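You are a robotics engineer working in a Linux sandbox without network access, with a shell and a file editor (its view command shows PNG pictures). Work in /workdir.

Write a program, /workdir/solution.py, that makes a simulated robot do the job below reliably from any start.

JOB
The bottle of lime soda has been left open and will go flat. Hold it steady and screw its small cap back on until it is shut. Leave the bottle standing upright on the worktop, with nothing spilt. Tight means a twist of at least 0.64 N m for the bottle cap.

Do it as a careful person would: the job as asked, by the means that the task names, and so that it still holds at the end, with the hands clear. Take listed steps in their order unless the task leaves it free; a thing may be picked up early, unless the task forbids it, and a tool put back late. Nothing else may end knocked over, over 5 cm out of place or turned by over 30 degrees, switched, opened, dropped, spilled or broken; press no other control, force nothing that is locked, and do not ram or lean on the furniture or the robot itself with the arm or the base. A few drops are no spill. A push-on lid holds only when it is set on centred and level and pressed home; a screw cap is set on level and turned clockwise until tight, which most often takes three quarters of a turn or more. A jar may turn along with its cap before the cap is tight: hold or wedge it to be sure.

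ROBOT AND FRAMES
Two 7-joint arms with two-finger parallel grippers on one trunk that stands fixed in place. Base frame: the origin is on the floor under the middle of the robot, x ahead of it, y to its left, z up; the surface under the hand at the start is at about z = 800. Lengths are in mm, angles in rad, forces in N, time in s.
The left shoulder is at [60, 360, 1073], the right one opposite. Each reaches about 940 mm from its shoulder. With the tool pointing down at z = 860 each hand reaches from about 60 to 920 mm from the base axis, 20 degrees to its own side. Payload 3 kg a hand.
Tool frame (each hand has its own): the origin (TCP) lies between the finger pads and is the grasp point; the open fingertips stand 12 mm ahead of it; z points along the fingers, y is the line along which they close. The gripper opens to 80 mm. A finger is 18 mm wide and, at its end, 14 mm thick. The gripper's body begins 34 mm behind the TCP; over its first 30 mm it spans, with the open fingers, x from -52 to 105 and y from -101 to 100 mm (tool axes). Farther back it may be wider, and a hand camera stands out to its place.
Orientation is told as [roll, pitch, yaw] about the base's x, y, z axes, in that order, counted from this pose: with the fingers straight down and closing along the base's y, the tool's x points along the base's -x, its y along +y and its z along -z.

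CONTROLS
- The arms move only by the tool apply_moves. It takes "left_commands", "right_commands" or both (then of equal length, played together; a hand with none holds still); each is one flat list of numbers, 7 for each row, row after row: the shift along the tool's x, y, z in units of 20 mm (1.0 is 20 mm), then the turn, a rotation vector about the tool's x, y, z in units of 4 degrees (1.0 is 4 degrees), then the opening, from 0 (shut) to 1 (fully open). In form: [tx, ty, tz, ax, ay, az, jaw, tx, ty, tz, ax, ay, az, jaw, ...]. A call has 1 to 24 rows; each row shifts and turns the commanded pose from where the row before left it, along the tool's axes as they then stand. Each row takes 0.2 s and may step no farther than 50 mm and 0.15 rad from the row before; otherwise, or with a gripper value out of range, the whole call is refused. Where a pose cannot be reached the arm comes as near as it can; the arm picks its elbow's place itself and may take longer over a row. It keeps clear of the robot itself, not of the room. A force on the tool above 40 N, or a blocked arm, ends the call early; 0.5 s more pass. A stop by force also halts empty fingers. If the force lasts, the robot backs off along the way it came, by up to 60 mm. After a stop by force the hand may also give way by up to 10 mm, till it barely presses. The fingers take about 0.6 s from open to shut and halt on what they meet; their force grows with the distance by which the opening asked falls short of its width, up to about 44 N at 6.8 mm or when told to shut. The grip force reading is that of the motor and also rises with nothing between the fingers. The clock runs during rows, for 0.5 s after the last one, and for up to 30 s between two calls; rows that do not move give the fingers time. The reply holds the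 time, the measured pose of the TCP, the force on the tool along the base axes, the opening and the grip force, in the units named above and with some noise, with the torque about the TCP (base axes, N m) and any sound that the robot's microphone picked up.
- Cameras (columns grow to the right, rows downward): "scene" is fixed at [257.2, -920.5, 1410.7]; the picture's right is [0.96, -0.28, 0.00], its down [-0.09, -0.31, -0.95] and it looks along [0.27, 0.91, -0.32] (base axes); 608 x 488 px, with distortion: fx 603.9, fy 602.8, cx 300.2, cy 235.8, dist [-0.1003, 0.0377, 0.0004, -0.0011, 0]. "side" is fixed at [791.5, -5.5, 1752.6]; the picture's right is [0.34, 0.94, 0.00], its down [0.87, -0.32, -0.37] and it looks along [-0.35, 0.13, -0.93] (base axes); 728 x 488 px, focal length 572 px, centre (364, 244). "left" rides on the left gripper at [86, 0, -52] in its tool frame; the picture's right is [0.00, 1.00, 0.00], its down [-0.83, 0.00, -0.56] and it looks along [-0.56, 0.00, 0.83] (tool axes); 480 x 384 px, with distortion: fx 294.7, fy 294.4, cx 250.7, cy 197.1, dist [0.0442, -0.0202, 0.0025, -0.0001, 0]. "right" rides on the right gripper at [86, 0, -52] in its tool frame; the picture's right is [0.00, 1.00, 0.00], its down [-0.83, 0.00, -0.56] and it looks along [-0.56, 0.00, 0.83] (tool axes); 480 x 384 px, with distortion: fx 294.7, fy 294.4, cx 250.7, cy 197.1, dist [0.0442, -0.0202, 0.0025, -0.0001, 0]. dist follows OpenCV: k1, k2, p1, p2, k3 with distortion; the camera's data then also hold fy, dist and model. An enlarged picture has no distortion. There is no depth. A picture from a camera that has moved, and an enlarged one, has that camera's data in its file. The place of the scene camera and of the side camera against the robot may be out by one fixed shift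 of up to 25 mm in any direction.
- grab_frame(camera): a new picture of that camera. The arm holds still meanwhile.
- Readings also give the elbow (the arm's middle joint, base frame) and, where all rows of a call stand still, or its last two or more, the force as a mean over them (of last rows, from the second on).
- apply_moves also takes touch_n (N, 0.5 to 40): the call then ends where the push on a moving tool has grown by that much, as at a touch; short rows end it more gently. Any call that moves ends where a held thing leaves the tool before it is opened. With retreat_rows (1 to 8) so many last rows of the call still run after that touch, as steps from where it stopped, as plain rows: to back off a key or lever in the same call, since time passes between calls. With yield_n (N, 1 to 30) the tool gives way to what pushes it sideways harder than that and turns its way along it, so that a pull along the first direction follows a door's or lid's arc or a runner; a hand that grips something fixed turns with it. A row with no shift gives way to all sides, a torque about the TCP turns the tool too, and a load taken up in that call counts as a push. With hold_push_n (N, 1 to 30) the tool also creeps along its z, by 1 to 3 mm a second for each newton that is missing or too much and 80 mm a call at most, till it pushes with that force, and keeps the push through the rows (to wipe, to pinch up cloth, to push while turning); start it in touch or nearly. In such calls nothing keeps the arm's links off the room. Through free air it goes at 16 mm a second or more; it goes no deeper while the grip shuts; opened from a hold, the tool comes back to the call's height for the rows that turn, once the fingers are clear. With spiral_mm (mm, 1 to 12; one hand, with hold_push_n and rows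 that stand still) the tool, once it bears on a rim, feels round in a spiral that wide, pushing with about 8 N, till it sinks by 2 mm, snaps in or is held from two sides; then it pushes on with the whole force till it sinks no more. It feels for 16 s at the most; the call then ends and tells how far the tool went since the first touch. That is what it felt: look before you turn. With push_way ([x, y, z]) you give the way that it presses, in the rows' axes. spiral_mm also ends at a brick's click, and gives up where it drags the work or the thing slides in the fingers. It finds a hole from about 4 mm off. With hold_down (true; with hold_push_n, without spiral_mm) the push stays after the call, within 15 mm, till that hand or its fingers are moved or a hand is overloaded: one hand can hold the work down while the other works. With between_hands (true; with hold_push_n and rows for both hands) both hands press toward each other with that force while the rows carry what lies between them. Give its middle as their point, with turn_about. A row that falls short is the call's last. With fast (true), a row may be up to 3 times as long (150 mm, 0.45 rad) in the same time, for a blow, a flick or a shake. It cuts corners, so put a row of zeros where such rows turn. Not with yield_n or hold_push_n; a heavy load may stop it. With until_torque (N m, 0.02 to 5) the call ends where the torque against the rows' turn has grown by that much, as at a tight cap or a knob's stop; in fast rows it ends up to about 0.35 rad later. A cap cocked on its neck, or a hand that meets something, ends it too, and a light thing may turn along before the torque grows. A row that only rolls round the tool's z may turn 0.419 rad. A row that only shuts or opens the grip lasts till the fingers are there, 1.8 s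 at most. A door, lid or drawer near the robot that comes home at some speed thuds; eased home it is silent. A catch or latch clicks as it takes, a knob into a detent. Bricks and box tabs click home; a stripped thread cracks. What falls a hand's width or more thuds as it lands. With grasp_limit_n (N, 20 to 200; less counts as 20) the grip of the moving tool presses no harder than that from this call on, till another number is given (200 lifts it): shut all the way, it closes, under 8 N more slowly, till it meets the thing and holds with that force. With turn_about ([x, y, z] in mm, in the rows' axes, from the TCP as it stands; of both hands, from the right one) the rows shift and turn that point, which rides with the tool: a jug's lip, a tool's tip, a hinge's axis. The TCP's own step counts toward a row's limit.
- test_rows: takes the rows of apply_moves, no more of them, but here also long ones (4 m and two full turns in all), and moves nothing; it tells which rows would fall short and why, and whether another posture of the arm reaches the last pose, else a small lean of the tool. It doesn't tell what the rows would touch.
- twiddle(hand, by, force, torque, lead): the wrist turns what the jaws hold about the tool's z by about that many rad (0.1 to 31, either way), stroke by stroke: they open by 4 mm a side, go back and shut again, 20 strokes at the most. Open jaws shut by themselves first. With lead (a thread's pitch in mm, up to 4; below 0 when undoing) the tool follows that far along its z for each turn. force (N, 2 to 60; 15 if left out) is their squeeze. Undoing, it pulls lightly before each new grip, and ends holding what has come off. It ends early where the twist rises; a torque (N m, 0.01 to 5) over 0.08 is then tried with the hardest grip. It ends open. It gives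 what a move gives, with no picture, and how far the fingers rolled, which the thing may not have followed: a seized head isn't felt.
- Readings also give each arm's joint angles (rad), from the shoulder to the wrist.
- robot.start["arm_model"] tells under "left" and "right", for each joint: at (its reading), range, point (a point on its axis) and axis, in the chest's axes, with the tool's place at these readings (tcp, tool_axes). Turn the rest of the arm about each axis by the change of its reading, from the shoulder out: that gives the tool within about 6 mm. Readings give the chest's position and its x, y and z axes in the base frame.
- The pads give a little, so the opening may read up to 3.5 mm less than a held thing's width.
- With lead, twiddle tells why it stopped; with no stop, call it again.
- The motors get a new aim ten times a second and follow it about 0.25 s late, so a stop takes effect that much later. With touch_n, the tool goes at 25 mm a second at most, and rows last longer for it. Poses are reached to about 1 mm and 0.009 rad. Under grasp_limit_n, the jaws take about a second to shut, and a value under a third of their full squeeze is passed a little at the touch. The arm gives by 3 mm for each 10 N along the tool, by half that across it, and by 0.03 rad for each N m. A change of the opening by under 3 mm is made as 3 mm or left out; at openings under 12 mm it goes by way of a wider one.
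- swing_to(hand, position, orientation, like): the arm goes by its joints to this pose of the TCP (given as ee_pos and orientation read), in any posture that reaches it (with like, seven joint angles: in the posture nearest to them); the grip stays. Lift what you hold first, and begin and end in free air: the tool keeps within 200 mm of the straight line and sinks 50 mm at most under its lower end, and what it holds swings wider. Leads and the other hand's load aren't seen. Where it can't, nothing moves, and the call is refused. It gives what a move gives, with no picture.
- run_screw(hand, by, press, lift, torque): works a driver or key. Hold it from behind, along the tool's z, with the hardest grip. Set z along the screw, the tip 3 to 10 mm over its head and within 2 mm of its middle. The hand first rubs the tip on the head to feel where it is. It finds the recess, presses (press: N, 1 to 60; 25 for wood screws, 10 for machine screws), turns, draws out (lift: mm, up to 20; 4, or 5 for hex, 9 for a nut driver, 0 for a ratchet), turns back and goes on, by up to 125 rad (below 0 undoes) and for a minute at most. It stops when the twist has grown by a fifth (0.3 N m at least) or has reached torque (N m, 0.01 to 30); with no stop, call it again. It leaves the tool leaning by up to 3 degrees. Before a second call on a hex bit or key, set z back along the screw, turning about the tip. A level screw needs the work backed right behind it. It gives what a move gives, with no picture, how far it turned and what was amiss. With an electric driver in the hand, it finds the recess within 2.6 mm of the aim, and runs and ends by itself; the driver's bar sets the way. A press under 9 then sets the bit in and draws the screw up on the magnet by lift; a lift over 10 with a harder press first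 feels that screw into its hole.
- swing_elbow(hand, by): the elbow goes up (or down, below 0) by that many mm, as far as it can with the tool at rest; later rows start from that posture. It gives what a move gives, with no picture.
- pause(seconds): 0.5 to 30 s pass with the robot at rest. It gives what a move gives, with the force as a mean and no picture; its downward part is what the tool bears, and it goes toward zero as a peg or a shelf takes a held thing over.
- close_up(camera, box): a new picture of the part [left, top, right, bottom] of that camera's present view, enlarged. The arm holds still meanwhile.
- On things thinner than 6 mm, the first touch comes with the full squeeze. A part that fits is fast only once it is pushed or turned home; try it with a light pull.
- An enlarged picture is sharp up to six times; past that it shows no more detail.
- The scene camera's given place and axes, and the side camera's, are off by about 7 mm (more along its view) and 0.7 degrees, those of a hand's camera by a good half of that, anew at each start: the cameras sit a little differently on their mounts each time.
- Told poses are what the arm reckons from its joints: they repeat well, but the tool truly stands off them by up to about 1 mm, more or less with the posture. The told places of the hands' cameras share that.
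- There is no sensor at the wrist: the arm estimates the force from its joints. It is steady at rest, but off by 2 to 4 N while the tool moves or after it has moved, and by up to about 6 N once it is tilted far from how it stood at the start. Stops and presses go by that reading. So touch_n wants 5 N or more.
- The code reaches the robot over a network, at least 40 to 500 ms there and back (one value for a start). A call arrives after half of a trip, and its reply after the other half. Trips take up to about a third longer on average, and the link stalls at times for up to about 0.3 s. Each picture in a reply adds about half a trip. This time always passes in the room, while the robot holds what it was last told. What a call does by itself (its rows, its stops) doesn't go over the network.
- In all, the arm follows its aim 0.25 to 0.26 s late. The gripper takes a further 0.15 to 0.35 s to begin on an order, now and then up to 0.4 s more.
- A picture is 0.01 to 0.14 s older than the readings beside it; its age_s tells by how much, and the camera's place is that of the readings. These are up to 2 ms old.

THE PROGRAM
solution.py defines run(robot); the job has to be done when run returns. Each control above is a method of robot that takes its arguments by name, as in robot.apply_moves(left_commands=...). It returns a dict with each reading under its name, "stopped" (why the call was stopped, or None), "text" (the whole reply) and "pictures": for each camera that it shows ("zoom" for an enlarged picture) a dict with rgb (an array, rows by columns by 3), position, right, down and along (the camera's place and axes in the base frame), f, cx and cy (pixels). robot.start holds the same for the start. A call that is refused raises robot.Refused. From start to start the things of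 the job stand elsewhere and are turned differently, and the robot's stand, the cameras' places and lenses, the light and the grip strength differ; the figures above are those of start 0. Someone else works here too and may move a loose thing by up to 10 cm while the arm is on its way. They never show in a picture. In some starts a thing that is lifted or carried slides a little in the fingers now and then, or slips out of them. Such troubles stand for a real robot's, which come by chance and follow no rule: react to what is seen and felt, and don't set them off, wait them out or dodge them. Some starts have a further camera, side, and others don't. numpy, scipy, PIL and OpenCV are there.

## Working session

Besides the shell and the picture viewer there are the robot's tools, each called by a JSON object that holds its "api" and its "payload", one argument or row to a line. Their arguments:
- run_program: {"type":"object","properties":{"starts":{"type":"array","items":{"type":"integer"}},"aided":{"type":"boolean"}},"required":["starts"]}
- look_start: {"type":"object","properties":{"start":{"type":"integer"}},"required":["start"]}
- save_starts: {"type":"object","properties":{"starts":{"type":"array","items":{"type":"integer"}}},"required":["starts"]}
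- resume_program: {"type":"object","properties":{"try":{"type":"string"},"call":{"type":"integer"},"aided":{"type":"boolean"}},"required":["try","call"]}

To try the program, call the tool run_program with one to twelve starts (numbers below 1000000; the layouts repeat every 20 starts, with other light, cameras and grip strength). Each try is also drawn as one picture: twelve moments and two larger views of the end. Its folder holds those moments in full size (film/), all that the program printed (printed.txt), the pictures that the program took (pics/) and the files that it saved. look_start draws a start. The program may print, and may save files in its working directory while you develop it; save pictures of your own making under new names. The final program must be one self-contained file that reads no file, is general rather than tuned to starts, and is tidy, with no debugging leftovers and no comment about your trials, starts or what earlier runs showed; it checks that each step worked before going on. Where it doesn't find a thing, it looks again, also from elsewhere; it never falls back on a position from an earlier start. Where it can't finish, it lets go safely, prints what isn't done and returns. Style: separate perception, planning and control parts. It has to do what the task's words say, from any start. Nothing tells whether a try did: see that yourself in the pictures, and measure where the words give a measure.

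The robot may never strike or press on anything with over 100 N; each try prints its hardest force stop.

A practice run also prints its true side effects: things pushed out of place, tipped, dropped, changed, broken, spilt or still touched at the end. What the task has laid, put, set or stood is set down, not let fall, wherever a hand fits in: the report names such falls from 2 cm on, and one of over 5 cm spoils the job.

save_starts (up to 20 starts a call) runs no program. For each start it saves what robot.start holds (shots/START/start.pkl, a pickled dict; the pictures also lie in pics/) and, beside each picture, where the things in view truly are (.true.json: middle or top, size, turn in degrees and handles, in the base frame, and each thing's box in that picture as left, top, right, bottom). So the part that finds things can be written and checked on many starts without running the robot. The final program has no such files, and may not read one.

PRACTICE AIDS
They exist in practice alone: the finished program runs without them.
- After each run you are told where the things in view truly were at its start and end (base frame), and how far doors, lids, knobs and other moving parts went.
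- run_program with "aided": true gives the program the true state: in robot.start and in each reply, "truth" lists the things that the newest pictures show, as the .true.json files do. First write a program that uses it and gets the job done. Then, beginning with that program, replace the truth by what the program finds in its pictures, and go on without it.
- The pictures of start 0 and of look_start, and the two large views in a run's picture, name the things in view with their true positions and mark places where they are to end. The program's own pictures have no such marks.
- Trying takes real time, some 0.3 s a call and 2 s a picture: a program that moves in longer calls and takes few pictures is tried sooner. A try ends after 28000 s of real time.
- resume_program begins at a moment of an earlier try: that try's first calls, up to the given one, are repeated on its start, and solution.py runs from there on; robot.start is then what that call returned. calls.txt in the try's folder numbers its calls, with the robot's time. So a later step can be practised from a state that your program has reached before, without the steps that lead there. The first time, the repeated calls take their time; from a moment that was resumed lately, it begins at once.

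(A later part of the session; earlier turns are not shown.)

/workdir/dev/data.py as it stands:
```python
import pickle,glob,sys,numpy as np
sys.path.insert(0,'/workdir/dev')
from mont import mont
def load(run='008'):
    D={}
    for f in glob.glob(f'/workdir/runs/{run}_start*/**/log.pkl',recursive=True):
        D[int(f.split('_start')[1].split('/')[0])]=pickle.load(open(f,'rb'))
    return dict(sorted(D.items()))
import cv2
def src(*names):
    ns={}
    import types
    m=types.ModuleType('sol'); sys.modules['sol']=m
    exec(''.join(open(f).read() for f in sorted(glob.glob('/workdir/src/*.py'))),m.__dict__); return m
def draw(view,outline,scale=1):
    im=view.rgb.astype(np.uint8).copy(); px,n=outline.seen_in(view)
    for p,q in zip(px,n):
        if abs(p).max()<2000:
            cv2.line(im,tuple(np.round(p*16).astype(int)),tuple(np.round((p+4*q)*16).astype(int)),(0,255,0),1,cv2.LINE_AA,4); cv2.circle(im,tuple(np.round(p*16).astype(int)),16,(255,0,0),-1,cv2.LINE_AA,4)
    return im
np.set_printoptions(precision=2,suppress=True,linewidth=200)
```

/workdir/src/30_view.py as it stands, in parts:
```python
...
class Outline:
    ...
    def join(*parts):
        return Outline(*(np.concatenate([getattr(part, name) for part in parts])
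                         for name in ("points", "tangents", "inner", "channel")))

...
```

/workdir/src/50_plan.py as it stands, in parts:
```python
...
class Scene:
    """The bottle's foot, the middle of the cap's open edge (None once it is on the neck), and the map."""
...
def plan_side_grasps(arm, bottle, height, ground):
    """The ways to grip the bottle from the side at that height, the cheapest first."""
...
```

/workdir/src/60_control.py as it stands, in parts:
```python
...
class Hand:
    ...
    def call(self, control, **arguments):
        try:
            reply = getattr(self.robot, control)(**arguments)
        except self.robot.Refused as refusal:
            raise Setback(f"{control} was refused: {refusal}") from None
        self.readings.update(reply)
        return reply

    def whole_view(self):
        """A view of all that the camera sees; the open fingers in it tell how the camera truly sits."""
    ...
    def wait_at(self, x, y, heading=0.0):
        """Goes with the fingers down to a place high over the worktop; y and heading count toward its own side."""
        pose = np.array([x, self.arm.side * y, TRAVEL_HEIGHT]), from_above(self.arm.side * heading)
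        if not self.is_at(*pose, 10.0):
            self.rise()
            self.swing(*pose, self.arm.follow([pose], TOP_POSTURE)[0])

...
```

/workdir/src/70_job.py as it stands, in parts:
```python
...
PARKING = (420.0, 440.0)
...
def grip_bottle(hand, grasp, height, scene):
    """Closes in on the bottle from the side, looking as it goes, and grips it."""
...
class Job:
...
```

```bash
cd /workdir; cat src/70_job*; cat dev/tail.py dev/mk.sh
```

```text
# ------------------------------------------------------------------ the job: looking

LOOKOUTS = ((560.0, 230.0, 0.0), (470.0, 330.0, -0.6), (600.0, 200.0, 0.6), (400.0, 200.0, 0.0), (680.0, 260.0, -0.3))
PARKING = (420.0, 440.0)
TILES = ((0, 0, 260, 208), (220, 0, 480, 208), (0, 176, 260, 384), (220, 176, 480, 384))


def measure_bottle(hand, guess, reach):
    view = hand.close_up(cylinder_points(guess + 75.0 * UP, BOTTLE_RADIUS + reach, 70.0))
    return fit_upright(view, label_outline, guess, 0.02, reach)


def measure_cap(hand, guess, reach):
    view = hand.close_up(cylinder_points(guess, CAP_RADIUS + reach, CAP_HEIGHT))
    return fit_upright(view, cap_outline, guess, 0.02, reach)


def find_bottle(views):
    """The bottle's foot, from the hands' whole views and a closer look; None if it doesn't show."""
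    guesses = [(hand, spot_bottle(view)) for hand, view in views.items()]
    fits = [measure_bottle(hand, guess, 20.0) for hand, guess in guesses if guess is not None]
    best = max(fits, key=lambda fit: fit.support, default=None)
    return best.values if best and best.support > 0.4 else None


def find_cap(views, bottle):
    """The loose cap's place, from the hands' whole views and a closer look; None if it doesn't show."""
    fits = []
    for hand, view in views.items():
        hidden = finger_mask(view) | bottle_mask(view, bottle)
        for guess in spot_caps(view, hidden)[:3]:
            fits.append(measure_cap(hand, guess, 12.0))
    best = max(fits, key=lambda fit: fit.support, default=None)
    return best.values if best and best.support > 0.7 else None


def survey(hands, cap_loose):
    """Looks over the worktop, from more places if need be, until it has found the bottle and a loose cap."""
    tiles, bottle, cap = [], None, None
    for lookout in LOOKOUTS:
        for hand in sorted(hands, key=lambda hand: hand.arm.side * hand.place[1]):
            hand.wait_at(*lookout)
        views = {hand: hand.whole_view() for hand in hands}
        tiles += [hand.part_view(box) for hand in hands for box in TILES]
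        if bottle is None:
            bottle = find_bottle(views)
        if bottle is not None and cap_loose:
            cap = find_cap(views, bottle)
        if bottle is not None and (cap is not None or not cap_loose):
            return Scene(bottle, cap, WorktopMap(tiles, bottle, cap))
    raise Setback("no upright bottle is to be seen" if bottle is None else "the cap is nowhere to be seen")


# ------------------------------------------------------------------ the job: the bottle

BOTTLE_GRIP = 200.0
BOTTLE_LIFT = 9.0
MOVED = 25.0            # a thing found farther than this from its place calls for a new plan


def grip_bottle(hand, grasp, height, scene):
    """Closes in on the bottle from the side, looking as it goes, and grips it."""
    pose = side_pose(scene.bottle, height, grasp.heading, SIDE_STANDOFF)
    hand.rise()
    hand.swing(*raised(pose), grasp.entry)
    for back in (SIDE_STANDOFF, 105.0, 55.0):
        hand.move(*side_pose(scene.bottle, height, grasp.heading, back))
        fit = measure_bottle(hand, scene.bottle, 15.0)
        if fit.support < 0.5 or apart(fit.values, scene.bottle) > MOVED:
            raise Setback("the bottle is not where it was")
        scene.bottle = fit.values
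    hand.move(*side_pose(scene.bottle, height, grasp.heading, 55.0), within=1.5)
    hand.move(*side_pose(scene.bottle, height, grasp.heading), stride=12.0, within=1.0)
    hand.grip(0.0, BOTTLE_GRIP)
    check_bottle_held(hand)


def check_bottle_held(hand):
    if abs(hand.width - 2 * BOTTLE_RADIUS + 8.0) > 12.0:
        raise Setback("the bottle is not between the fingers")


def carry_bottle(hand, carry, scene):
    """Carries the bottle just above the worktop to its new place and stands it there."""
    grip_bottle(hand, carry.grasp, CARRY_HEIGHT, scene)
    hand.move(hand.place + BOTTLE_LIFT * UP, stride=3.0, within=1.5)
    for place, heading in carry.stations:
        hand.move(*side_pose(place, CARRY_HEIGHT + BOTTLE_LIFT, heading), stride=12.0)
        check_bottle_held(hand)
    leave_bottle(hand, scene)


def leave_bottle(hand, scene):
    """Stands a lifted bottle down, opens the hand, draws it straight back and raises it."""
    forward = unit(at_height(hand.axes[:, 2], 0.0))
    if hand.opening == 0.0:
        if hand.place[2] > scene.bottle[2] + CARRY_HEIGHT + 2.0:
            hand.lower_onto(scene.bottle[2] + CARRY_HEIGHT)
        scene.bottle = at_height(hand.place + BOTTLE_AHEAD * forward, scene.bottle[2])
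        hand.grip(1.0)
    if hand.place[2] < TRAVEL_HEIGHT - 40.0:
        back = np.clip(90.0 - (scene.bottle - hand.place) @ forward, 0.0, 110.0)
        hand.move(hand.place - back * forward, stride=20.0)
        hand.rise()


# ------------------------------------------------------------------ the job: the cap

LOOSE_GRIP = 0.6        # the opening at which the fingers roll freely round the cap
AIMED_TWIST = 0.9


def pick_cap(hand, grasp, scene):
    """Comes down on the cap, looking as it goes, and grips it."""
    hand.rise()
    hand.swing(*raised(top_pose(scene.cap, grasp.heading, grasp.lean, 250.0)), grasp.entry)
    for back in (120.0, 40.0):
        hand.move(*top_pose(scene.cap, grasp.heading, grasp.lean, back))
        fit = measure_cap(hand, scene.cap, 15.0)
        if fit.support < 0.6 or apart(fit.values, scene.cap) > MOVED:
            raise Setback("the cap is not where it was")
        scene.cap = fit.values
    hand.move(*top_pose(scene.cap, grasp.heading, grasp.lean, 8.0), stride=10.0, within=1.0)
    if hand.feel(*top_pose(scene.cap, grasp.heading, grasp.lean)):
        hand.move(hand.place + 1.5 * UP, within=1.0)
    hand.grip(0.0)
    check_cap_held(hand)


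def holds_cap(hand):
    return hand.opening == 0.0 and abs(hand.width - 2 * CAP_RADIUS + 2.0) < 3.5


def check_cap_held(hand):
    if not holds_cap(hand):
        raise Setback("the cap is not between the fingers")


def look_at_neck(hand, scene, held):
    """Measures the held cap and the neck under it in one picture, so that the camera's errors cancel."""
    check_cap_held(hand)
    view = hand.close_up(np.concatenate([cylinder_points(scene.bottle + RING_LOW * UP, RING_OUTER + 4.0, 4.0),
                                         cylinder_points(hand.place, CAP_RADIUS + 3.0, 5.0)]))
    cap, ring = fit_held_cap(view, held), fit_neck(view, scene.bottle)
    if min(cap.support, ring.support) < 0.35:
        raise Setback("the cap or the neck doesn't show where it should")
    scene.bottle = ring.values
    return HeldCap(*cap.values)


def seat_cap(hand, scene):
    """Sets the held cap level on the neck; gives the middle of its open edge."""
    heading = bearing(scene.bottle - hand.arm.shoulder)
    hand.move(at_height(hand.place, WORKTOP + NECK_HOVER), stride=25.0)
    hand.move(scene.bottle + NECK_HOVER * UP, from_above(heading), stride=25.0)
    held = look_at_neck(hand, scene, HeldCap())
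    hand.move(*held.pose_at(scene.bottle + (BOTTLE_HEIGHT + 9.0) * UP, heading), stride=10.0)
    for _ in range(3):
        held = look_at_neck(hand, scene, held)
        hand.move(*held.pose_at(scene.bottle + (BOTTLE_HEIGHT + 3.0) * UP, heading), stride=10.0, within=0.6)
        hand.feel(*held.pose_at(scene.bottle + (CAP_SEATED - 4.0) * UP, heading), stride=2.0)
        edge = held.edge(hand.place, hand.axes)
        print("seat", edge - scene.bottle, held)
        if edge[2] < scene.bottle[2] + (BOTTLE_HEIGHT + CAP_SEATED) / 2:
            return edge
        scene.bottle[2] = edge[2] - BOTTLE_HEIGHT
        hand.move(hand.place + 5.0 * UP, stride=3.0)
    raise Setback("the cap doesn't slip over the neck")


def grip_on_neck(hand, edge):
    """Rolls the loosened fingers back as far as they go and grips the cap anew; gives the wrist's idle torque."""
    hand.grip(LOOSE_GRIP)
    hand.move(edge + (CAP_BELOW + 3.0) * UP, from_above(bearing(-hand.axes[:, 0])), within=1.5)
    hand.roll(0.15 - hand.arm.roll_room(hand.joints)[0], 0.4)
    hand.move(edge + (CAP_BELOW + 0.3) * UP, from_above(bearing(-hand.axes[:, 0])), within=0.8)
    idle = []
    for _ in range(3):
        hand.roll(0.04, 0.04)
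        idle.append(hand.twist)
    hand.grip(0.0)
    check_cap_held(hand)
    return np.mean(idle)


def tighten(hand, idle):
    """Turns on in small steps while the twist grows; gives the greatest twist that was borne."""
    twists = [0.0]
    while len(twists) < 30 and hand.arm.roll_room(hand.joints)[1] > 0.1:
        hand.roll(0.03, 0.03)
        twists.append(hand.twist - idle)
        if min(twists[-2:]) > AIMED_TWIST - 0.08 or (len(twists) > 8 and max(twists) < 0.25):
            break
    print("twists", np.array(twists), idle)
    return max(np.add(twists[1:], twists[:-1])) / 2


def screw_cap(hand, edge):
    """Turns the cap clockwise, stroke by stroke, until it is tight; gives the greatest twist that it bore."""
    best, tries = 0.0, 0
    for _ in range(8):
        idle = grip_on_neck(hand, edge)
        rolled, stop = hand.roll(hand.arm.roll_room(hand.joints)[1] - 0.8, 0.1, lead=THREAD_LEAD, until_torque=0.3)
        print("stroke", rolled, stop and stop[:70], hand.twist - idle, hand.place, hand.reading("gripper_force"))
        if stop:
            best = max(best, tighten(hand, idle))
            tries += best > 0.3
            if best > AIMED_TWIST - 0.08 or tries == 3:
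                break
        edge = at_height(edge, hand.place[2] - CAP_BELOW - 0.3)
    return best


def lift_off(hand, scene):
    """Opens the fingers and lifts them off the cap on the neck, without dragging it along."""
    hand.grip(LOOSE_GRIP)
    for _ in range(3):
        if not hand.feel(at_height(hand.place, scene.bottle[2] + NECK_HOVER - 20.0), stride=5.0, force=8.0):
            hand.move(at_height(hand.place, scene.bottle[2] + NECK_HOVER))
            return
    raise Setback("the fingers don't come free of the cap")


def look_at_capped_neck(hand, scene):
    """The middle of the open edge of the cap on the neck."""
    view = hand.close_up(cylinder_points(scene.bottle + RING_LOW * UP, CAP_RADIUS + 10.0, 32.0))
    fit = fit_capped_neck(view, scene.bottle)
    print("capped", fit)
    if fit.support < 0.45:
        raise Setback("the cap doesn't show on the neck")
    return fit.values + scene.bottle[2] * UP


def put_cap_back(hand, scene):
    heading = bearing(scene.cap - hand.arm.shoulder)
    if apart(hand.place, scene.cap) > 10.0:
        hand.move(at_height(hand.place, scene.bottle[2] + NECK_HOVER), stride=15.0)
        hand.move(at_height(scene.cap, hand.place[2]), from_above(heading))
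    hand.move(at_height(scene.cap, min(hand.place[2], scene.cap[2] + CAP_BELOW + 15.0)))
    hand.lower_onto(scene.cap[2] + CAP_BELOW)


# ------------------------------------------------------------------ the job: its course

class Job:
    def __init__(self, robot):
        readings = dict(robot.start)
        self.hands = [Hand(robot, readings, name) for name in HANDS]
        self.scene = None
        self.cap_loose = True
        self.done = False

    def attempt(self):
        scene = self.scene = survey(self.hands, self.cap_loose)
        work = scene.cap if self.cap_loose else scene.bottle
        turner, holder = sorted(self.hands, key=lambda hand: apart(hand.arm.shoulder, work))
        plan = plan_capping(holder.arm, turner.arm, scene.bottle, scene)
        carry = plan_new_place(holder.arm, turner.arm, scene) if plan is None or plan.cost > 80.0 else None
        print("plan", scene.bottle[:2], scene.cap, plan and round(plan.cost), carry and (round(carry.cost), int(carry.arm.side), carry.stations[-1][0][:2]))
        if carry and (plan is None or carry.cost < plan.cost):
            carrier, idle = (holder, turner) if carry.arm is holder.arm else (turner, holder)
            idle.wait_at(*PARKING)
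            carry_bottle(carrier, carry, scene)
            plan = plan_capping(holder.arm, turner.arm, scene.bottle, scene)
        if plan is None:
            raise Setback("the hands can't both get at the bottle and the cap")
        turner.wait_at(*PARKING)
        grip_bottle(holder, plan.hold, HOLD_HEIGHT, scene)
        pick_cap(turner, plan.pick, scene)
        edge = seat_cap(turner, scene)
        self.cap_loose = False
        turner.roll(1.2, 0.1, edge, hold_push_n=5.0)
        twist = screw_cap(turner, at_height(scene.bottle, edge[2] - 0.6))
        lift_off(turner, scene)
        edge = look_at_capped_neck(turner, scene)
        print("twist", twist)
        self.done = True

    def stand_back(self):
        """Sets down what the hands hold and draws them clear, the upper one first."""
        for hand in sorted(self.hands, key=lambda hand: hand.is_level):
            if hand.is_level:
                leave_bottle(hand, self.scene)
            elif hand.place[2] < TRAVEL_HEIGHT - 40.0:
                if self.cap_loose and holds_cap(hand):
                    put_cap_back(hand, self.scene)
                elif not self.cap_loose and hand.place[2] < self.scene.bottle[2] + NECK_HOVER - 20.0:
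                    lift_off(hand, self.scene)
                hand.grip(1.0)
                hand.wait_at(*PARKING)


def run(robot):
    job = Job(robot)
    for _ in range(3):
        try:
            job.attempt()
        except Setback as setback:
            print(f"Setback: {setback}.")
        job.stand_back()
        if job.done:
            return


# ---- development logging
import pickle, warnings, traceback, sys
np.set_printoptions(precision=2, suppress=True, linewidth=200)
LOG = []
class Spy:
    def __init__(s, robot): s._r = robot; s.start = robot.start; s.Refused = robot.Refused
    def __getattr__(s, name):
        def call(**kw):
            f = sys._getframe(1); who = []
            while f is not None and len(who) < 9:
                who.append(f.f_code.co_name); f = f.f_back
            r = getattr(s._r, name)(**kw)
            LOG.append(dict(kind='call', name=name, kw=kw, reply=r, who=who))
            return r
        return call
_fit_outline = fit_outline
def fit_outline(view, shape, guess, spread, reach):
    fit = _fit_outline(view, shape, guess, spread, reach)
    f = sys._getframe(1); who = []
    while f is not None and len(who) < 6:
        who.append(f.f_code.co_name); f = f.f_back
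    LOG.append(dict(kind='fit', who=who, guess=np.array(guess, float), values=fit.values, support=fit.support, outline=vars(shape(fit.values)), position=view.position, axes=view.axes, tcp=view.tcp, tool=view.tool))
    return fit
_run = run
def run(robot):
    warnings.simplefilter('ignore')
    try:
        _run(Spy(robot))
    except Exception:
        traceback.print_exc(file=sys.stdout)
    pickle.dump(dict(start=robot.start, log=LOG), open('log.pkl', 'wb'))
#!/bin/bash
cd /workdir
python3 - "$@" <<'P'
import glob,sys
parts=[open(f).read().strip('\n') for f in sorted(glob.glob('src/*.py'))]
s=parts[0]+'\n\n'+'\n\n\n'.join(parts[1:])+'\n'
s=s.replace('\n\n\n# ------------------------------------------------------------------ geometry','\n\n# ------------------------------------------------------------------ geometry')
for f in sys.argv[1:]: s+=open(f).read()
open('solution.py','w').write(s); compile(s,'solution.py','exec')
P
```

```bash
cd /workdir; ls runs; cat dev/calls.py; cat dev/base.py; cat dev/kin.py | head -80; ls dev
```

```text
002_start15
003_start15
004_start15
005_start15
006_start15
007_start15
008_start0
008_start13
008_start14
008_start16
008_start17
008_start18
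008_start2
008_start4
008_start6
008_start8
009_start15
010_start1
010_start15
011_start1
011_start15
012_start1
012_start15
013_start1
014_start1
015_start1
015_start15
015_start6
# usage: calls.py RUNDIR first last
from data import *
L=pickle.load(open(f'/workdir/runs/{sys.argv[1]}/log.pkl','rb')); a,b=map(int,sys.argv[2:4]); n=0
for e in L['log']:
    if e['kind']=='fit':
        if a<=n<=b: print('      fit',e['who'][0],e['who'][1],np.round(e['values'],2),round(e['support'],2))
        continue
    n+=1
    if not a<=n<=b: continue
    r,kw=e['reply'],e['kw']; h=kw.get('hand') or ('left' if 'left_commands' in kw else 'right' if 'right_commands' in kw else None)
    who='<'.join([w for w in e['who'] if w not in('call','play','picture','view','<listcomp>','<dictcomp>','attempt','run')][:3])
    if h is None:
        t=r.get('truth') or []; t=t['things'] if isinstance(t,dict) else t
        print(n,e['name'],who,[(x['name'][:8],x['centre'],x['yaw'],x['tilt']) for x in t if 'bottle' in x['name']]); continue
    print(n,r['time'],h[0],who,len(kw.get(h+'_commands',[]))//7,{k:v for k,v in kw.items() if k not in(h+'_commands','hand','position','orientation','like')},r[h+'_ee_pos'],r[h+'_orientation'],'F',r[h+'_contact_force'],'T',r[h+'_ft_torque'],'w',r[h+'_grip_width'],r[h+'_gripper_force'],('q',np.array(r[h+'_joint angles'])) if len(sys.argv)>4 else '',(r['stopped'] or '')[:110],[l for l in r['text'].split('\n') if 'sound' in l or 'heard' in l or 'micro' in l] or '')
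import pickle
class Rig:
    def __init__(s,robot):
        s.r=robot; s.st=dict(robot.start); s.jaw={h:(1.0 if s.st[h+'_grip_width']>76 else 0.0) for h in('left','right')}
        s.n=0
    def call(s,name,show=True,**kw):
        r=getattr(s.r,name)(**kw); s.st.update(r); s.last=r
        if show:
            print(name,{k:v for k,v in kw.items() if 'commands' not in k},'t',r.get('time'),'STOP',r.get('stopped'),'pics',list(r.get('pictures',{})))
            for h in('left','right'):
                if h+'_ee_pos' in r and (kw.get('hand')==h or h+'_commands' in kw or show==2):
                    print('   ',h,r[h+'_ee_pos'],r[h+'_orientation'],'F',r[h+'_contact_force'],'T',r[h+'_ft_torque'],'w',r[h+'_grip_width'],r[h+'_gripper_force'],'q7',r[h+'_joint angles'][6])
            extra=[l for l in r['text'].split('\n') if not l.startswith(('left_','right_','time','chest','left joints','right joints','stopped in'))]
            if extra: print('    TEXT',[e[:400] for e in extra])
        return r
    def pose(s,h):
        return np.array(s.st[h+'_ee_pos']),Rot.from_euler('xyz',s.st[h+'_orientation']).as_matrix()@R0
    def rows(s,h,p,R,step=40,turn=0.14,jaw=None,frm=None):
        p0,Ra=frm or s.pose(h); R=Ra if R is None else R
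        w=Rot.from_matrix(Ra.T@R).as_rotvec(); d=np.array(p,float)-p0
        n=max(1,int(np.ceil(max(np.linalg.norm(d)/step,np.linalg.norm(w)/turn))))
        if jaw is not None: s.jaw[h]=jaw
        return [[*((Ra@Rot.from_rotvec(w*i/n).as_matrix()).T@d/n/20),*(np.degrees(w)/n/4),s.jaw[h]] for i in range(n)]
    def play(s,h,rows,show=True,**kw):
        for i in range(0,len(rows),24):
            r=s.call('apply_moves',show,**{h+'_commands':[float(v) for row in rows[i:i+24] for v in row]},**kw)
            if r['stopped']: break
        return r
    def move(s,h,p,R=None,step=40,turn=0.14,jaw=None,**kw):
        return s.play(h,s.rows(h,p,R,step,turn,jaw),**kw)
    def grip(s,h,jaw,n=1,**kw):
        s.jaw[h]=jaw; return s.play(h,[[0,0,0,0,0,0,jaw]]*n,**kw)
    def swing(s,h,p,R,like=None):
        kw={} if like is None else {'like':[float(v) for v in like]}
        return s.call('swing_to',hand=h,position=[float(v) for v in p],orientation=[float(v) for v in Rot.from_matrix(R@R0).as_euler('xyz')],**kw)
    def truth(s):
        return {t['name']:t for t in (s.st['truth']['things'] if isinstance(s.st['truth'],dict) else s.st['truth'])}
def proj(c,P):
    d=np.asarray(P,float)-c['position']; x=d@c['right']/(d@c['along']); y=d@c['down']/(d@c['along'])
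    if 'dist' in c:
        k1,k2,p1,p2,k3=c['dist']; r=x*x+y*y; f=1+k1*r+k2*r*r+k3*r**3
        x,y=x*f+2*p1*x*y+p2*(r+2*x*x),y*f+p1*(r+2*y*y)+2*p2*x*y
    return np.stack([c['f']*x+c['cx'],c.get('fy',c['f'])*y+c['cy']],-1)
import numpy as np
from scipy.spatial.transform import Rotation as Rot
R0=np.diag([-1.,1,-1])
def rot(axis,a):
    x,y,z=axis; K=np.array([[0,-z,y],[z,0,-x],[-y,x,0]])
    return np.eye(3)+np.sin(a)*K+(1-np.cos(a))*K@K
class Kin:
    def __init__(s,m,chest):
        s.q0=np.array(m['at']); s.lim=np.array(m['range']); s.pt=np.array(m['point'])+chest
        s.ax=np.array(m['axis']); s.ax/=np.linalg.norm(s.ax,axis=1)[:,None]
        s.tcp=np.array(m['tcp'])+chest; s.R=Rot.from_matrix(np.array(m['tool_axes']).T).as_matrix()
    def fk(s,q):
        R=np.eye(3);t=np.zeros(3);P=[];A=[]
        for p,a,d in zip(s.pt,s.ax,q-s.q0):
            P.append(R@p+t);A.append(R@a)
            Q=rot(a,d); t=t+R@(p-Q@p); R=R@Q
        return R@s.tcp+t,R@s.R,np.array(P),np.array(A)
    def ik(s,p,R,q,it=80,margin=0.1):
        q=np.array(q,float)
        for _ in range(it):
            p1,R1,P,A=s.fk(q)
            e=np.r_[(p-p1)/300,Rot.from_matrix(R@R1.T).as_rotvec()]
            if np.linalg.norm(e)<1e-3: return q
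            J=np.vstack([np.cross(A,p1-P).T/300,A.T])
            d=J.T@np.linalg.solve(J@J.T+1e-3*np.eye(6),e)
            q=np.clip(q+d*min(1,0.4/np.abs(d).max()),s.lim[:,0]+margin,s.lim[:,1]-margin)
        return None
def side(heading,up=1):
    z=np.array([np.cos(heading),np.sin(heading),0]);x=np.array([0,0,1.*up])
    return np.column_stack([x,np.cross(z,x),z])
def down(yaw): return rot([0,0,1],yaw)@R0
ba.py
base.py
calls.py
data.py
e1.py
e10.py
e2.py
e3.py
e4.py
e5.py
e6.py
e7.py
e8.py
e9.py
kin.py
left.png
mk.sh
mont.py
right.png
scene.png
show.py
t1.py
t2.py
t3.py
t4.py
t5.py
t6.py
t7.py
t8.py
t9.py
tail.py
v.png
```

```bash
cd /workdir; cat shots/1/pics/*scene*.true.json 2>/dev/null | head -120; ls shots/1 shots/1/pics
```

```text
{"time_s": 0.0, "things": [{"name": "bottle of lime soda", "centre": [695.0, 121.0, 907.0], "size": [64.0, 64.0, 214.0], "yaw": 148.0, "tilt": 0, "foot_top_z": [800.0, 1014.0], "box": [297, 312, 344, 360]}, {"name": "bottle cap", "centre": [680.0, -80.0, 808.0], "size": [31.0, 31.0, 16.0], "yaw": 0.0, "tilt": 0, "foot_top_z": [800.0, 816.0], "box": [210, 243, 231, 263]}]}shots/1:
pics
start.pkl

shots/1/pics:
000_left.json
000_left.png
000_left.true.json
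000_right.json
000_right.png
000_right.true.json
000_scene.json
000_scene.png
000_scene.true.json
```

```bash
cd /workdir; for s in 1 15 6; do echo == $s; python3 dev/calls.py 015_start$s 1 200 | grep -E "grip<grip_bottle" | cut -c1-330; cat runs/015_start$s/printed.txt | head -30 | cut -c1-250; done; echo; python3 dev/calls.py 012_start1 60 130 | cut -c1-260
```

```text
== 1
27 23.6 r grip<grip_bottle<carry_bottle 1 {'grasp_limit_n': 200.0} [693.7, 119.1, 938.2] [2.479, 1.571, 0.332] F [-0.2, 0.3, 6.8] T [-0.57, 0.07, -0.07] w 49.7 42.2   ['heard: crack']
28 24.4 r grip<grip_bottle<carry_bottle 1 {} [693.7, 119.1, 938.2] [2.937, 1.571, 0.791] F [0.1, 1.4, 5.8] T [-0.32, -0.29, -0.11] w 49.7 41.6   
46 54.0 l grip<grip_bottle<<module> 1 {'grasp_limit_n': 200.0} [649.2, 121.8, 888.2] [3.065, 1.571, -1.164] F [-2.4, -1.2, 0.6] T [0.23, -0.62, 0.46] w 50.4 40.1   
47 54.8 l grip<grip_bottle<<module> 1 {} [649.2, 121.8, 888.2] [3.115, 1.57, -1.114] F [-3.7, -0.8, 0.7] T [0.15, -0.55, 0.45] w 50.4 40.1   
plan [694.72 120.8 ] [679.72 -80.23 800.  ] None (117, -1, array([650., 120.]))
seat [  0.27   0.34 202.39] HeldCap(x=np.float64(-0.14944553321429846), y=np.float64(0.06331463638715389), z=np.float64(14.400562092204412), tilt=np.float64(-0.00012883778828148018))
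stroke 4.271 None 0.2949974114412246 [ 652.8  122.3 1017.2] 46.1
stroke 4.265000000000001 None -0.12741959976878928 [ 652.6  121.9 1017.1] 46.0
stroke 4.265 None 0.046887284636688356 [ 652.9  122.3 1017.2] 45.9
stroke 4.267 None 0.07261714397613497 [ 653.3  122.7 1018.2] 46.3
stroke 4.2780000000000005 None 0.16268665510801375 [ 653.2  122.2 1018.5] 46.0
stroke 3.3739999999999997 stopped in row 12 (right hand): the torque grew by the amount asked; t -0.010151007165687766 [ 652.8  121.8 1018.5] 46.1
twists [ 0.   -0.02 -0.06 -0.08 -0.13 -0.07 -0.12 -0.07 -0.2 ] 0.040126466306651815
stroke 4.297 None -0.2911873609943049 [ 653.1  122.1 1018.6] 46.0
stroke 4.2780000000000005 None -0.15974460822593123 [ 653.1  121.7 1019. ] 45.9
capped Fit(values=array([653.27, 121.53, 201.83]), support=0.9361702127659575)
twist 0.0
Traceback (most recent call last):
  File "solution.py", line 1262, in run
    _run(Spy(robot))
    ~~~~^^^^^^^^^^^^
  File "solution.py", line 1230, in run
    job.stand_back()
    ~~~~~~~~~~~~~~^^
  File "solution.py", line 1220, in stand_back
    hand.wait_at(*PARKING)
    ~~~~~~~~~~~~^^^^^^^^^^
  File "solution.py", line 908, in wait_at
    self.rise()
    ~~~~~~~~~^^
  File "solution.py", line 894, in rise
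    self.move(at_height(self.place, TRAVEL_HEIGHT), within=10.0)
    ~~~~~~~~~^^^^^^^^^^^^^^^^^^^^^^^^^^^^^^^^^^^^^^^^^^^^^^^^^^^
  File "solution.py", line 875, in move
== 15
39 29.3 l grip<grip_bottle<<module> 1 {'grasp_limit_n': 200.0} [547.0, 110.8, 888.2] [2.55, 1.571, -1.941] F [0.4, -1.6, 2.8] T [0.12, 0.3, -0.17] w 52.2 48.7   ['heard: crack']
40 30.1 l grip<grip_bottle<<module> 1 {} [547.1, 110.9, 888.5] [2.726, 1.571, -1.765] F [0.7, -2.0, 2.6] T [0.1, 0.33, -0.14] w 48.1 53.4   
plan [550.92 109.35] [680.41 -80.99 800.  ] 17 None
seat [ -0.12  -0.05 214.2 ] HeldCap(x=np.float64(0.0979592837374764), y=np.float64(0.06053123392650329), z=np.float64(14.39674849039225), tilt=np.float64(-0.00038875101860122647))
seat [ -0.1   0.4 214. ] HeldCap(x=np.float64(-0.24143613946895387), y=np.float64(-0.020739210811160518), z=np.float64(14.394407911632685), tilt=np.float64(-0.0006105284916393958))
seat [  0.42   0.24 214.1 ] HeldCap(x=np.float64(-0.29754962617573866), y=np.float64(-0.027602047272378808), z=np.float64(14.392152747008746), tilt=np.float64(-0.0008269363003287537))
Setback: the cap doesn't slip over the neck.
plan [552.41 108.01] [680.43 -80.08 800.  ] 17 None
Setback: the bottle is not where it was.
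plan [551.51 110.99] [680.13 -80.24 800.  ] 17 None
Setback: the bottle is not where it was.
== 6
27 32.2 l grip<grip_bottle<carry_bottle 1 {'grasp_limit_n': 200.0} [913.9, 136.9, 938.9] [-3.046, 1.571, -0.333] F [4.0, 1.6, 1.7] T [-0.07, 0.01, -0.43] w 50.5 46.0   ['heard: crack']
28 33.2 l grip<grip_bottle<carry_bottle 1 {} [913.9, 136.9, 938.9] [2.88, 1.571, -0.691] F [2.2, 2.4, 1.9] T [-0.03, 0.0, -0.43] w 50.5 45.8   
plan [914.33 135.13] [728.85 -33.71 800.  ] None (161, 1, array([630., 120.]))
Setback: the bottle is not where it was.
plan [631.91 118.44] [728.8  -33.46 800.  ] 30 None
Setback: the bottle is not where it was.
plan [631.87 118.18] [728.71 -33.62 800.  ] 30 None
Setback: the bottle is not where it was.

60 71.1 r grip<pick_cap<<module> 1 {'grasp_limit_n': 200.0} [680.2, -79.5, 814.2] [-0.005, 0.005, 0.16] F [1.1, -0.7, 0.5] T [0.04, -0.19, -0.03] w 30.2 46.2   
61 72.1 r grip<pick_cap<<module> 2 {} [680.2, -79.5, 814.1] [-0.005, 0.005, 0.16] F [1.2, -0.7, 0.4] T [0.04, -0.17, -0.01] w 30.2 46.2   
62 74.7 r move<seat_cap<<module> 10 {} [680.0, -79.8, 1064.7] [-0.005, 0.005, 0.162] F [1.9, -1.1, -0.9] T [0.22, -0.04, -0.15] w 30.2 45.9   
63 77.4 r move<seat_cap<<module> 10 {} [587.5, 140.7, 1063.8] [0.004, -0.004, 0.763] F [0.2, -1.1, -0.9] T [0.09, -0.08, -0.21] w 30.2 46.0   
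64 close_up part_view<close_up<seat_cap [('bottle o', [589.0, 141.0, 907.0], 164.0, 0), ('bottle c', [588.0, 140.0, 1057.0], 34.0, 1)]
      fit fit_held_cap seat_cap [-0.44  0.02 14.4  -0.  ] 0.45
      fit fit_upright fit_neck [590.29 141.89 799.99] 0.94
65 79.1 r move<seat_cap<<module> 3 {} [590.2, 141.9, 1040.2] [-0.005, 0.0, 0.754] F [0.9, -0.5, -0.2] T [-0.04, -0.02, 0.04] w 30.2 46.3   
66 79.8 r move<seat_cap<<module> 1 {} [590.5, 141.7, 1040.5] [0.005, -0.002, 0.763] F [1.3, -0.2, -0.8] T [-0.06, 0.0, 0.06] w 30.2 45.9   
67 80.8 r move<seat_cap<<module> 1 {} [589.0, 141.5, 1039.9] [-0.003, 0.005, 0.756] F [1.5, 0.3, -0.5] T [-0.03, -0.09, -0.03] w 30.2 45.8   
68 81.7 r move<seat_cap<<module> 1 {} [590.3, 141.1, 1040.5] [-0.004, 0.003, 0.758] F [1.0, 0.2, -0.2] T [0.0, -0.12, -0.04] w 30.2 46.3   
69 close_up part_view<close_up<seat_cap [('bottle o', [589.0, 141.0, 907.0], 164.0, 0), ('bottle c', [591.0, 140.0, 1034.0], 34.0, 0)]
      fit fit_held_cap seat_cap [-0.49  0.06 14.4  -0.  ] 0.45
      fit fit_upright fit_neck [590.46 141.71 799.99] 0.83
70 83.0 r move<seat_cap<<module> 1 {} [590.0, 141.6, 1031.5] [0.003, -0.007, 0.758] F [0.3, -0.2, 0.3] T [0.0, -0.09, -0.02] w 30.2 46.2   
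71 83.8 r move<seat_cap<<module> 1 {} [590.3, 141.7, 1031.6] [0.005, 0.002, 0.765] F [0.1, -0.1, -0.5] T [-0.03, -0.11, -0.12] w 30.2 46.3   
72 84.6 r move<seat_cap<<module> 1 {} [590.8, 141.1, 1031.7] [-0.004, 0.004, 0.757] F [0.1, -0.2, -0.5] T [-0.01, -0.15, -0.14] w 30.2 46.1   
73 85.3 r move<seat_cap<<module> 1 {} [589.4, 141.2, 1031.0] [-0.005, -0.004, 0.757] F [0.2, -0.6, -0.7] T [0.01, -0.12, -0.18] w 30.2 45.6   
74 close_up part_view<close_up<seat_cap [('bottle o', [589.0, 141.0, 907.0], 164.0, 0), ('bottle c', [590.0, 140.0, 1025.0], 34.0, 1)]
      fit fit_held_cap seat_cap [-0.48 -0.04 14.4  -0.  ] 0.42
      fit fit_upright fit_neck [590.76 141.81 799.99] 0.83
75 86.6 r move<seat_cap<<module> 1 {} [591.0, 141.4, 1031.4] [0.006, 0.002, 0.755] F [0.6, -0.5, -0.7] T [0.03, -0.16, -0.24] w 30.2 45.7   
76 87.4 r move<seat_cap<<module> 1 {} [590.4, 142.3, 1031.3] [-0.004, 0.004, 0.765] F [0.1, -1.6, -0.8] T [0.18, -0.21, -0.29] w 30.2 45.8   
77 88.2 r move<seat_cap<<module> 1 {} [590.3, 140.1, 1031.5] [0.004, -0.007, 0.756] F [0.4, -1.7, -0.3] T [0.28, -0.11, -0.26] w 30.2 46.6   
78 89.0 r move<seat_cap<<module> 1 {} [590.5, 142.3, 1031.6] [-0.003, 0.004, 0.756] F [0.7, -1.2, 0.4] T [0.21, -0.21, -0.22] w 30.2 45.7   
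79 90.7 r feel<seat_cap<<module> 8 {'touch_n': 6.0} [589.9, 141.1, 1022.2] [0.0, 0.005, 0.756] F [-0.7, 0.3, -3.0] T [0.07, 0.01, 0.01] w 30.2 45.6  stopped in row 6 (right hand): the force on the tool changed by as much as was asked; the commanded pose now l 
80 93.7 r roll<screw_cap<<module> 12 {'hold_push_n': 5.0} [590.5, 141.8, 1021.1] [0.012, 0.007, -0.441] F [-2.1, -1.4, 5.2] T [0.21, 0.09, -0.1] w 30.2 46.1   
81 95.7 r grip<regrip_cap<screw_cap 1 {'grasp_limit_n': 200.0} [590.6, 141.6, 1021.3] [0.016, 0.011, -0.443] F [0.9, -0.7, 0.7] T [0.06, -0.14, -0.15] w 48.2 0.0   
82 96.7 r grip<regrip_cap<screw_cap 2 {} [590.5, 141.6, 1021.3] [0.016, 0.011, -0.443] F [0.9, -0.6, 0.8] T [0.06, -0.14, -0.15] w 48.2 0.1   
83 99.7 r roll<regrip_cap<screw_cap 12 {} [590.9, 141.1, 1017.7] [-0.007, 0.007, -2.134] F [1.8, -1.0, -0.5] T [-0.01, 0.01, -0.15] w 48.2 0.0   
84 100.5 r move<regrip_cap<screw_cap 1 {} [590.2, 142.4, 1017.5] [0.002, 0.004, -2.138] F [1.4, -1.0, -0.6] T [0.05, -0.1, -0.1] w 48.2 0.1   
85 101.3 r move<regrip_cap<screw_cap 1 {} [590.9, 141.4, 1017.1] [-0.004, -0.005, -2.14] F [1.2, -1.2, -0.2] T [0.11, -0.08, -0.06] w 48.2 0.2   
86 102.0 r move<regrip_cap<screw_cap 1 {} [591.0, 142.1, 1017.9] [0.005, -0.002, -2.133] F [1.7, -0.7, 0.2] T [0.05, 0.03, 0.01] w 48.2 0.1   
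87 103.7 r grip<regrip_cap<screw_cap 1 {'grasp_limit_n': 200.0} [590.9, 142.0, 1018.3] [0.003, -0.002, -2.134] F [1.2, -0.4, -0.1] T [0.14, -0.09, 0.02] w 30.6 45.8   
88 104.7 r grip<regrip_cap<screw_cap 2 {} [590.9, 142.0, 1018.3] [0.003, 0.0, -2.133] F [1.1, -0.3, -0.2] T [0.13, -0.13, 0.01] w 30.6 45.9   
89 110.1 r roll<screw_cap<<module> 24 {'hold_push_n': 5.0, 'until_torque': 0.35} [589.8, 140.7, 1016.6] [0.01, 0.003, 1.76] F [-0.9, -3.8, 7.0] T [-0.23, 0.52, -0.1] w 30.6 45.6   
90 117.0 r roll<screw_cap<<module> 24 {'hold_push_n': 5.0, 'until_torque': 0.35} [589.4, 143.7, 1015.9] [0.011, -0.006, -0.636] F [-2.3, 1.3, 4.4] T [0.23, -0.12, 0.0] w 30.6 46.1   
91 118.0 r roll<screw_cap<<module> 2 {'hold_push_n': 5.0, 'until_torque': 0.35} [589.5, 143.4, 1015.7] [0.013, -0.005, -0.838] F [-1.5, 0.9, 4.6] T [0.03, -0.24, -0.03] w 30.6 45.5   
92 119.9 r grip<regrip_cap<screw_cap 1 {'grasp_limit_n': 200.0} [588.8, 144.4, 1015.3] [0.021, -0.009, -0.836] F [1.6, -0.9, 0.5] T [-0.03, -0.04, -0.14] w 47.5 0.0   
93 120.9 r grip<regrip_cap<screw_cap 2 {} [588.7, 144.5, 1015.3] [0.021, -0.009, -0.836] F [1.6, -0.8, 0.6] T [-0.07, -0.06, -0.14] w 47.5 0.1   
94 124.1 r roll<regrip_cap<screw_cap 13 {} [590.9, 141.7, 1012.1] [0.007, 0.0, -2.136] F [1.2, -0.7, 1.0] T [0.11, -0.09, -0.1] w 47.5 0.0   
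95 124.8 r move<regrip_cap<screw_cap 1 {} [590.6, 142.6, 1012.3] [-0.002, 0.004, -2.143] F [1.2, -0.9, 0.3] T [0.14, -0.02, -0.07] w 47.5 0.0   
96 125.6 r move<regrip_cap<screw_cap 1 {} [590.3, 141.4, 1012.0] [-0.005, -0.005, -2.144] F [1.8, -1.2, -0.5] T [0.13, 0.04, -0.1] w 47.5 0.0   
97 126.4 r move<regrip_cap<screw_cap 1 {} [591.2, 141.9, 1011.8] [0.007, 0.0, -2.134] F [1.6, -1.0, -0.4] T [0.17, 0.03, -0.2] w 47.5 0.1   
98 127.2 r move<regrip_cap<screw_cap 1 {} [590.6, 141.2, 1013.1] [-0.002, 0.003, -2.135] F [0.6, -0.7, -0.2] T [0.12, -0.06, -0.23] w 47.5 0.0   
99 128.4 r grip<regrip_cap<screw_cap 1 {'grasp_limit_n': 200.0} [590.2, 141.5, 1013.0] [-0.003, 0.002, -2.135] F [-0.5, -1.0, 0.2] T [0.12, -0.02, -0.16] w 31.0 46.2   
100 129.4 r grip<regrip_cap<screw_cap 2 {} [590.2, 141.5, 1013.0] [-0.003, 0.002, -2.135] F [-0.7, -0.9, 0.1] T [0.09, -0.01, -0.14] w 31.0 45.3   
101 136.8 r roll<screw_cap<<module> 24 {'hold_push_n': 5.0, 'until_torque': 0.35} [590.1, 141.5, 1011.4] [-0.002, 0.0, 1.759] F [-0.8, -2.3, 4.2] T [0.14, -0.03, -0.11] w 31.0 46.4   
102 142.5 r roll<screw_cap<<module> 24 {'hold_push_n': 5.0, 'until_torque': 0.35} [589.8, 141.5, 1010.2] [-0.005, 0.002, -0.302] F [0.6, -1.5, -0.3] T [0.15, -0.05, -0.33] w 31.0 46.4  stopped in row 22 (right hand): the torque grew by the amount asked; the co
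103 143.6 r roll<screw_cap<<module> 8 {'hold_push_n': 5.0, 'until_torque': 0.35} [589.4, 142.0, 1010.0] [-0.005, 0.0, -0.379] F [0.9, -0.8, -0.1] T [0.15, -0.05, -0.37] w 31.0 46.0  stopped in row 3 (right hand): the torque grew by the amount asked; the comman
104 144.6 r roll<screw_cap<<module> 7 {'hold_push_n': 5.0, 'until_torque': 0.35} [588.6, 142.5, 1010.2] [-0.004, -0.002, -0.447] F [1.2, -0.7, 0.3] T [0.0, -0.08, -0.29] w 31.0 45.7  stopped in row 3 (right hand): the torque grew by the amount asked; the comma
105 145.6 r roll<screw_cap<<module> 7 {'hold_push_n': 5.0, 'until_torque': 0.35} [588.4, 142.9, 1009.9] [0.0, -0.002, -0.499] F [1.1, 0.9, 0.1] T [-0.06, -0.13, -0.22] w 31.0 46.0  stopped in row 3 (right hand): the torque grew by the amount asked; the command
106 146.6 r roll<screw_cap<<module> 6 {'hold_push_n': 5.0, 'until_torque': 0.35} [588.2, 143.1, 1009.8] [0.002, -0.003, -0.55] F [0.8, -0.5, 0.2] T [0.09, -0.04, -0.14] w 31.0 45.9  stopped in row 2 (right hand): the torque grew by the amount asked; the comman
107 147.6 r roll<screw_cap<<module> 6 {'hold_push_n': 5.0, 'until_torque': 0.35} [587.7, 143.7, 1009.8] [0.002, -0.003, -0.595] F [1.1, 0.0, -0.3] T [0.03, -0.07, -0.24] w 31.0 45.6  stopped in row 3 (right hand): the torque grew by the amount asked; the comma
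108 148.3 r roll<screw_cap<<module> 1 {} [587.4, 143.7, 1009.8] [0.003, -0.004, -0.618] F [1.0, 0.1, -0.8] T [0.11, -0.15, 0.17] w 31.0 46.1   
109 149.1 r roll<screw_cap<<module> 1 {} [587.5, 143.6, 1009.8] [0.004, -0.004, -0.642] F [2.0, -0.6, -0.4] T [0.13, -0.02, 0.65] w 30.6 45.8   
110 149.9 r roll<screw_cap<<module> 1 {} [587.6, 143.3, 1009.7] [0.004, -0.001, -0.695] F [1.1, -0.8, 0.0] T [0.1, -0.01, 0.47] w 30.6 45.8   
111 150.7 r roll<screw_cap<<module> 1 {} [587.6, 143.4, 1009.7] [0.003, -0.001, -0.731] F [2.0, 0.1, -0.3] T [0.0, 0.0, 0.4] w 30.6 46.2   
112 152.1 r roll<screw_cap<<module> 1 {} [587.6, 143.4, 1009.7] [0.004, -0.002, -0.773] F [1.1, -0.9, 0.0] T [-0.04, -0.06, 0.24] w 30.6 46.4   
113 152.9 r roll<screw_cap<<module> 1 {} [587.2, 143.6, 1009.7] [0.004, 0.0, -0.805] F [-0.1, -1.2, 0.4] T [0.05, -0.14, 0.68] w 30.6 45.7   
114 154.4 r grip<screw_cap<<module> 1 {'grasp_limit_n': 200.0} [584.9, 142.8, 1009.5] [-0.003, 0.0, -0.808] F [-11.4, -8.5, 1.7] T [0.06, -0.32, 0.45] w 78.5 0.0   
115 155.4 r grip<screw_cap<<module> 2 {} [584.8, 142.9, 1009.4] [-0.003, 0.0, -0.81] F [-11.9, -7.9, 1.9] T [0.13, -0.28, 0.44] w 78.5 0.1   
116 156.2 r grip<<module><_run_code 1 {'grasp_limit_n': 200.0} [584.9, 142.9, 1009.4] [-0.003, 0.0, -0.811] F [-12.0, -7.9, 2.0] T [0.14, -0.28, 0.39] w 78.5 0.0   
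117 157.2 r grip<<module><_run_code 2 {} [584.8, 142.9, 1009.4] [-0.003, 0.0, -0.811] F [-12.3, -7.8, 2.1] T [0.12, -0.31, 0.37] w 78.5 0.1   
118 158.3 r move<<module><_run_code 2 {} [581.6, 137.4, 1021.2] [-0.065, -0.007, -0.81] F [0.7, -1.6, -2.2] T [-0.11, -0.01, 0.12] w 79.9 0.0  stopped in row 2 (right hand): the force on the tool passed its limit at 45 N (the readings are from after the 
119 159.7 l grip<leave_bottle<<module> 1 {'grasp_limit_n': 200.0} [592.4, 148.7, 901.2] [2.176, 1.548, -2.304] F [-0.4, 0.3, -1.0] T [0.02, -0.53, 0.04] w 79.9 0.1   
120 160.7 l grip<leave_bottle<<module> 2 {} [592.4, 148.7, 901.2] [2.18, 1.548, -2.302] F [-0.5, 0.4, -1.0] T [0.02, -0.52, 0.04] w 79.9 0.0   
121 162.3 l move<leave_bottle<<module> 5 {} [573.7, 230.1, 901.0] [2.164, 1.55, -2.316] F [-2.0, -1.1, -1.9] T [0.02, -0.53, 0.38] w 79.9 0.1   
122 164.4 l move<rise<leave_bottle 10 {} [570.8, 230.7, 1124.4] [-1.352, 1.533, 0.457] F [0.2, 0.1, -19.9] T [0.45, -1.48, 0.32] w 79.6 0.1  stopped in row 8 (left hand): the force on the tool passed its limit at 64 N (the readings are from after the  
123 166.0 r move<rise<wait_at 5 {} [575.1, 155.3, 1189.1] [-0.01, 0.073, -0.797] F [-0.1, 0.3, -7.1] T [-0.15, -0.11, -0.1] w 79.9 0.4   
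124 169.1 r swing<wait_at<survey 0 {} [559.7, -230.9, 1219.9] [0.0, -0.004, -0.002] F [0.9, -0.3, 0.0] T [0.14, 0.0, -0.08] w 79.9 0.1   ['heard: thud, thud']
125 171.2 l move<rise<wait_at 4 {} [571.0, 231.9, 1219.3] [-0.892, 1.553, 0.92] F [-1.1, -0.7, 0.5] T [0.13, -0.55, 0.37] w 79.9 0.0   
126 175.2 l swing<wait_at<survey 0 {} [560.6, 229.9, 1220.2] [0.003, -0.002, -0.004] F [-1.4, -1.6, -0.4] T [0.21, -0.29, -0.14] w 79.9 0.0   
127 grab_frame whole_view<survey<<module> [('bottle o', [506.0, -61.0, 831.0], -156.0, 90), ('bottle c', [464.0, 33.0, 831.0], -156.0, 90)]
      fit fit_mount_error whole_view [-0.04  0.13 -0.11 -0.   -0.    0.  ] 0.97
128 grab_frame whole_view<survey<<module> [('bottle o', [506.0, -61.0, 831.0], -156.0, 90), ('bottle c', [464.0, 33.0, 831.0], -156.0, 90)]
      fit fit_mount_error whole_view [-0.32  0.04 -0.08 -0.   -0.    0.  ] 0.96
129 close_up part_view<survey<<module> [('bottle o', [506.0, -61.0, 831.0], -156.0, 90), ('bottle c', [464.0, 33.0, 831.0], -156.0, 90)]
130 close_up part_view<survey<<module> [('bottle o', [506.0, -61.0, 831.0], -156.0, 90), ('bottle c', [464.0, 33.0, 831.0], -156.0, 90)]
```

```bash
cd /workdir; sed -i 's/^BOTTLE_GRIP = 200.0/BOTTLE_GRIP = 35.0/' src/70_job.py
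cat > dev/x1.py <<'E'

class Flat:
    def gap(s, p): return np.full(len(np.atleast_2d(p)), 500.0)
    room = gap
def things(r):
    t = r.get('truth') or []
    return {x['name']: x for x in (t['things'] if isinstance(t, dict) else t)}
def run(robot):
    global BOTTLE_GRIP
    job = Job(robot); left, right = job.hands
    t = things(robot.start)['bottle of lime soda']
    scene = Scene(np.array([*t['centre'][:2], 800.0]), None, Flat())
    right.wait_at(*PARKING); left.whole_view()
    BOTTLE_GRIP = 28.0
    g = plan_side_grasps(left.arm, scene.bottle, 88.0, scene.ground)[0]
    grip_bottle(left, g, 88.0, scene)
    out = []
    for lim in range(30, 64, 2):
        r = left.call('apply_moves', left_commands=[0,0,0,0,0,0,0.0]*4, grasp_limit_n=float(lim))
        out.append(f"{lim}:{r['left_grip_width']}/{r['left_gripper_force']}")
        if 'crack' in r['text']:
            out.append('CRACK'); break
    print(' '.join(out))
E
dev/mk.sh dev/x1.py
```

```text
(no output)
```

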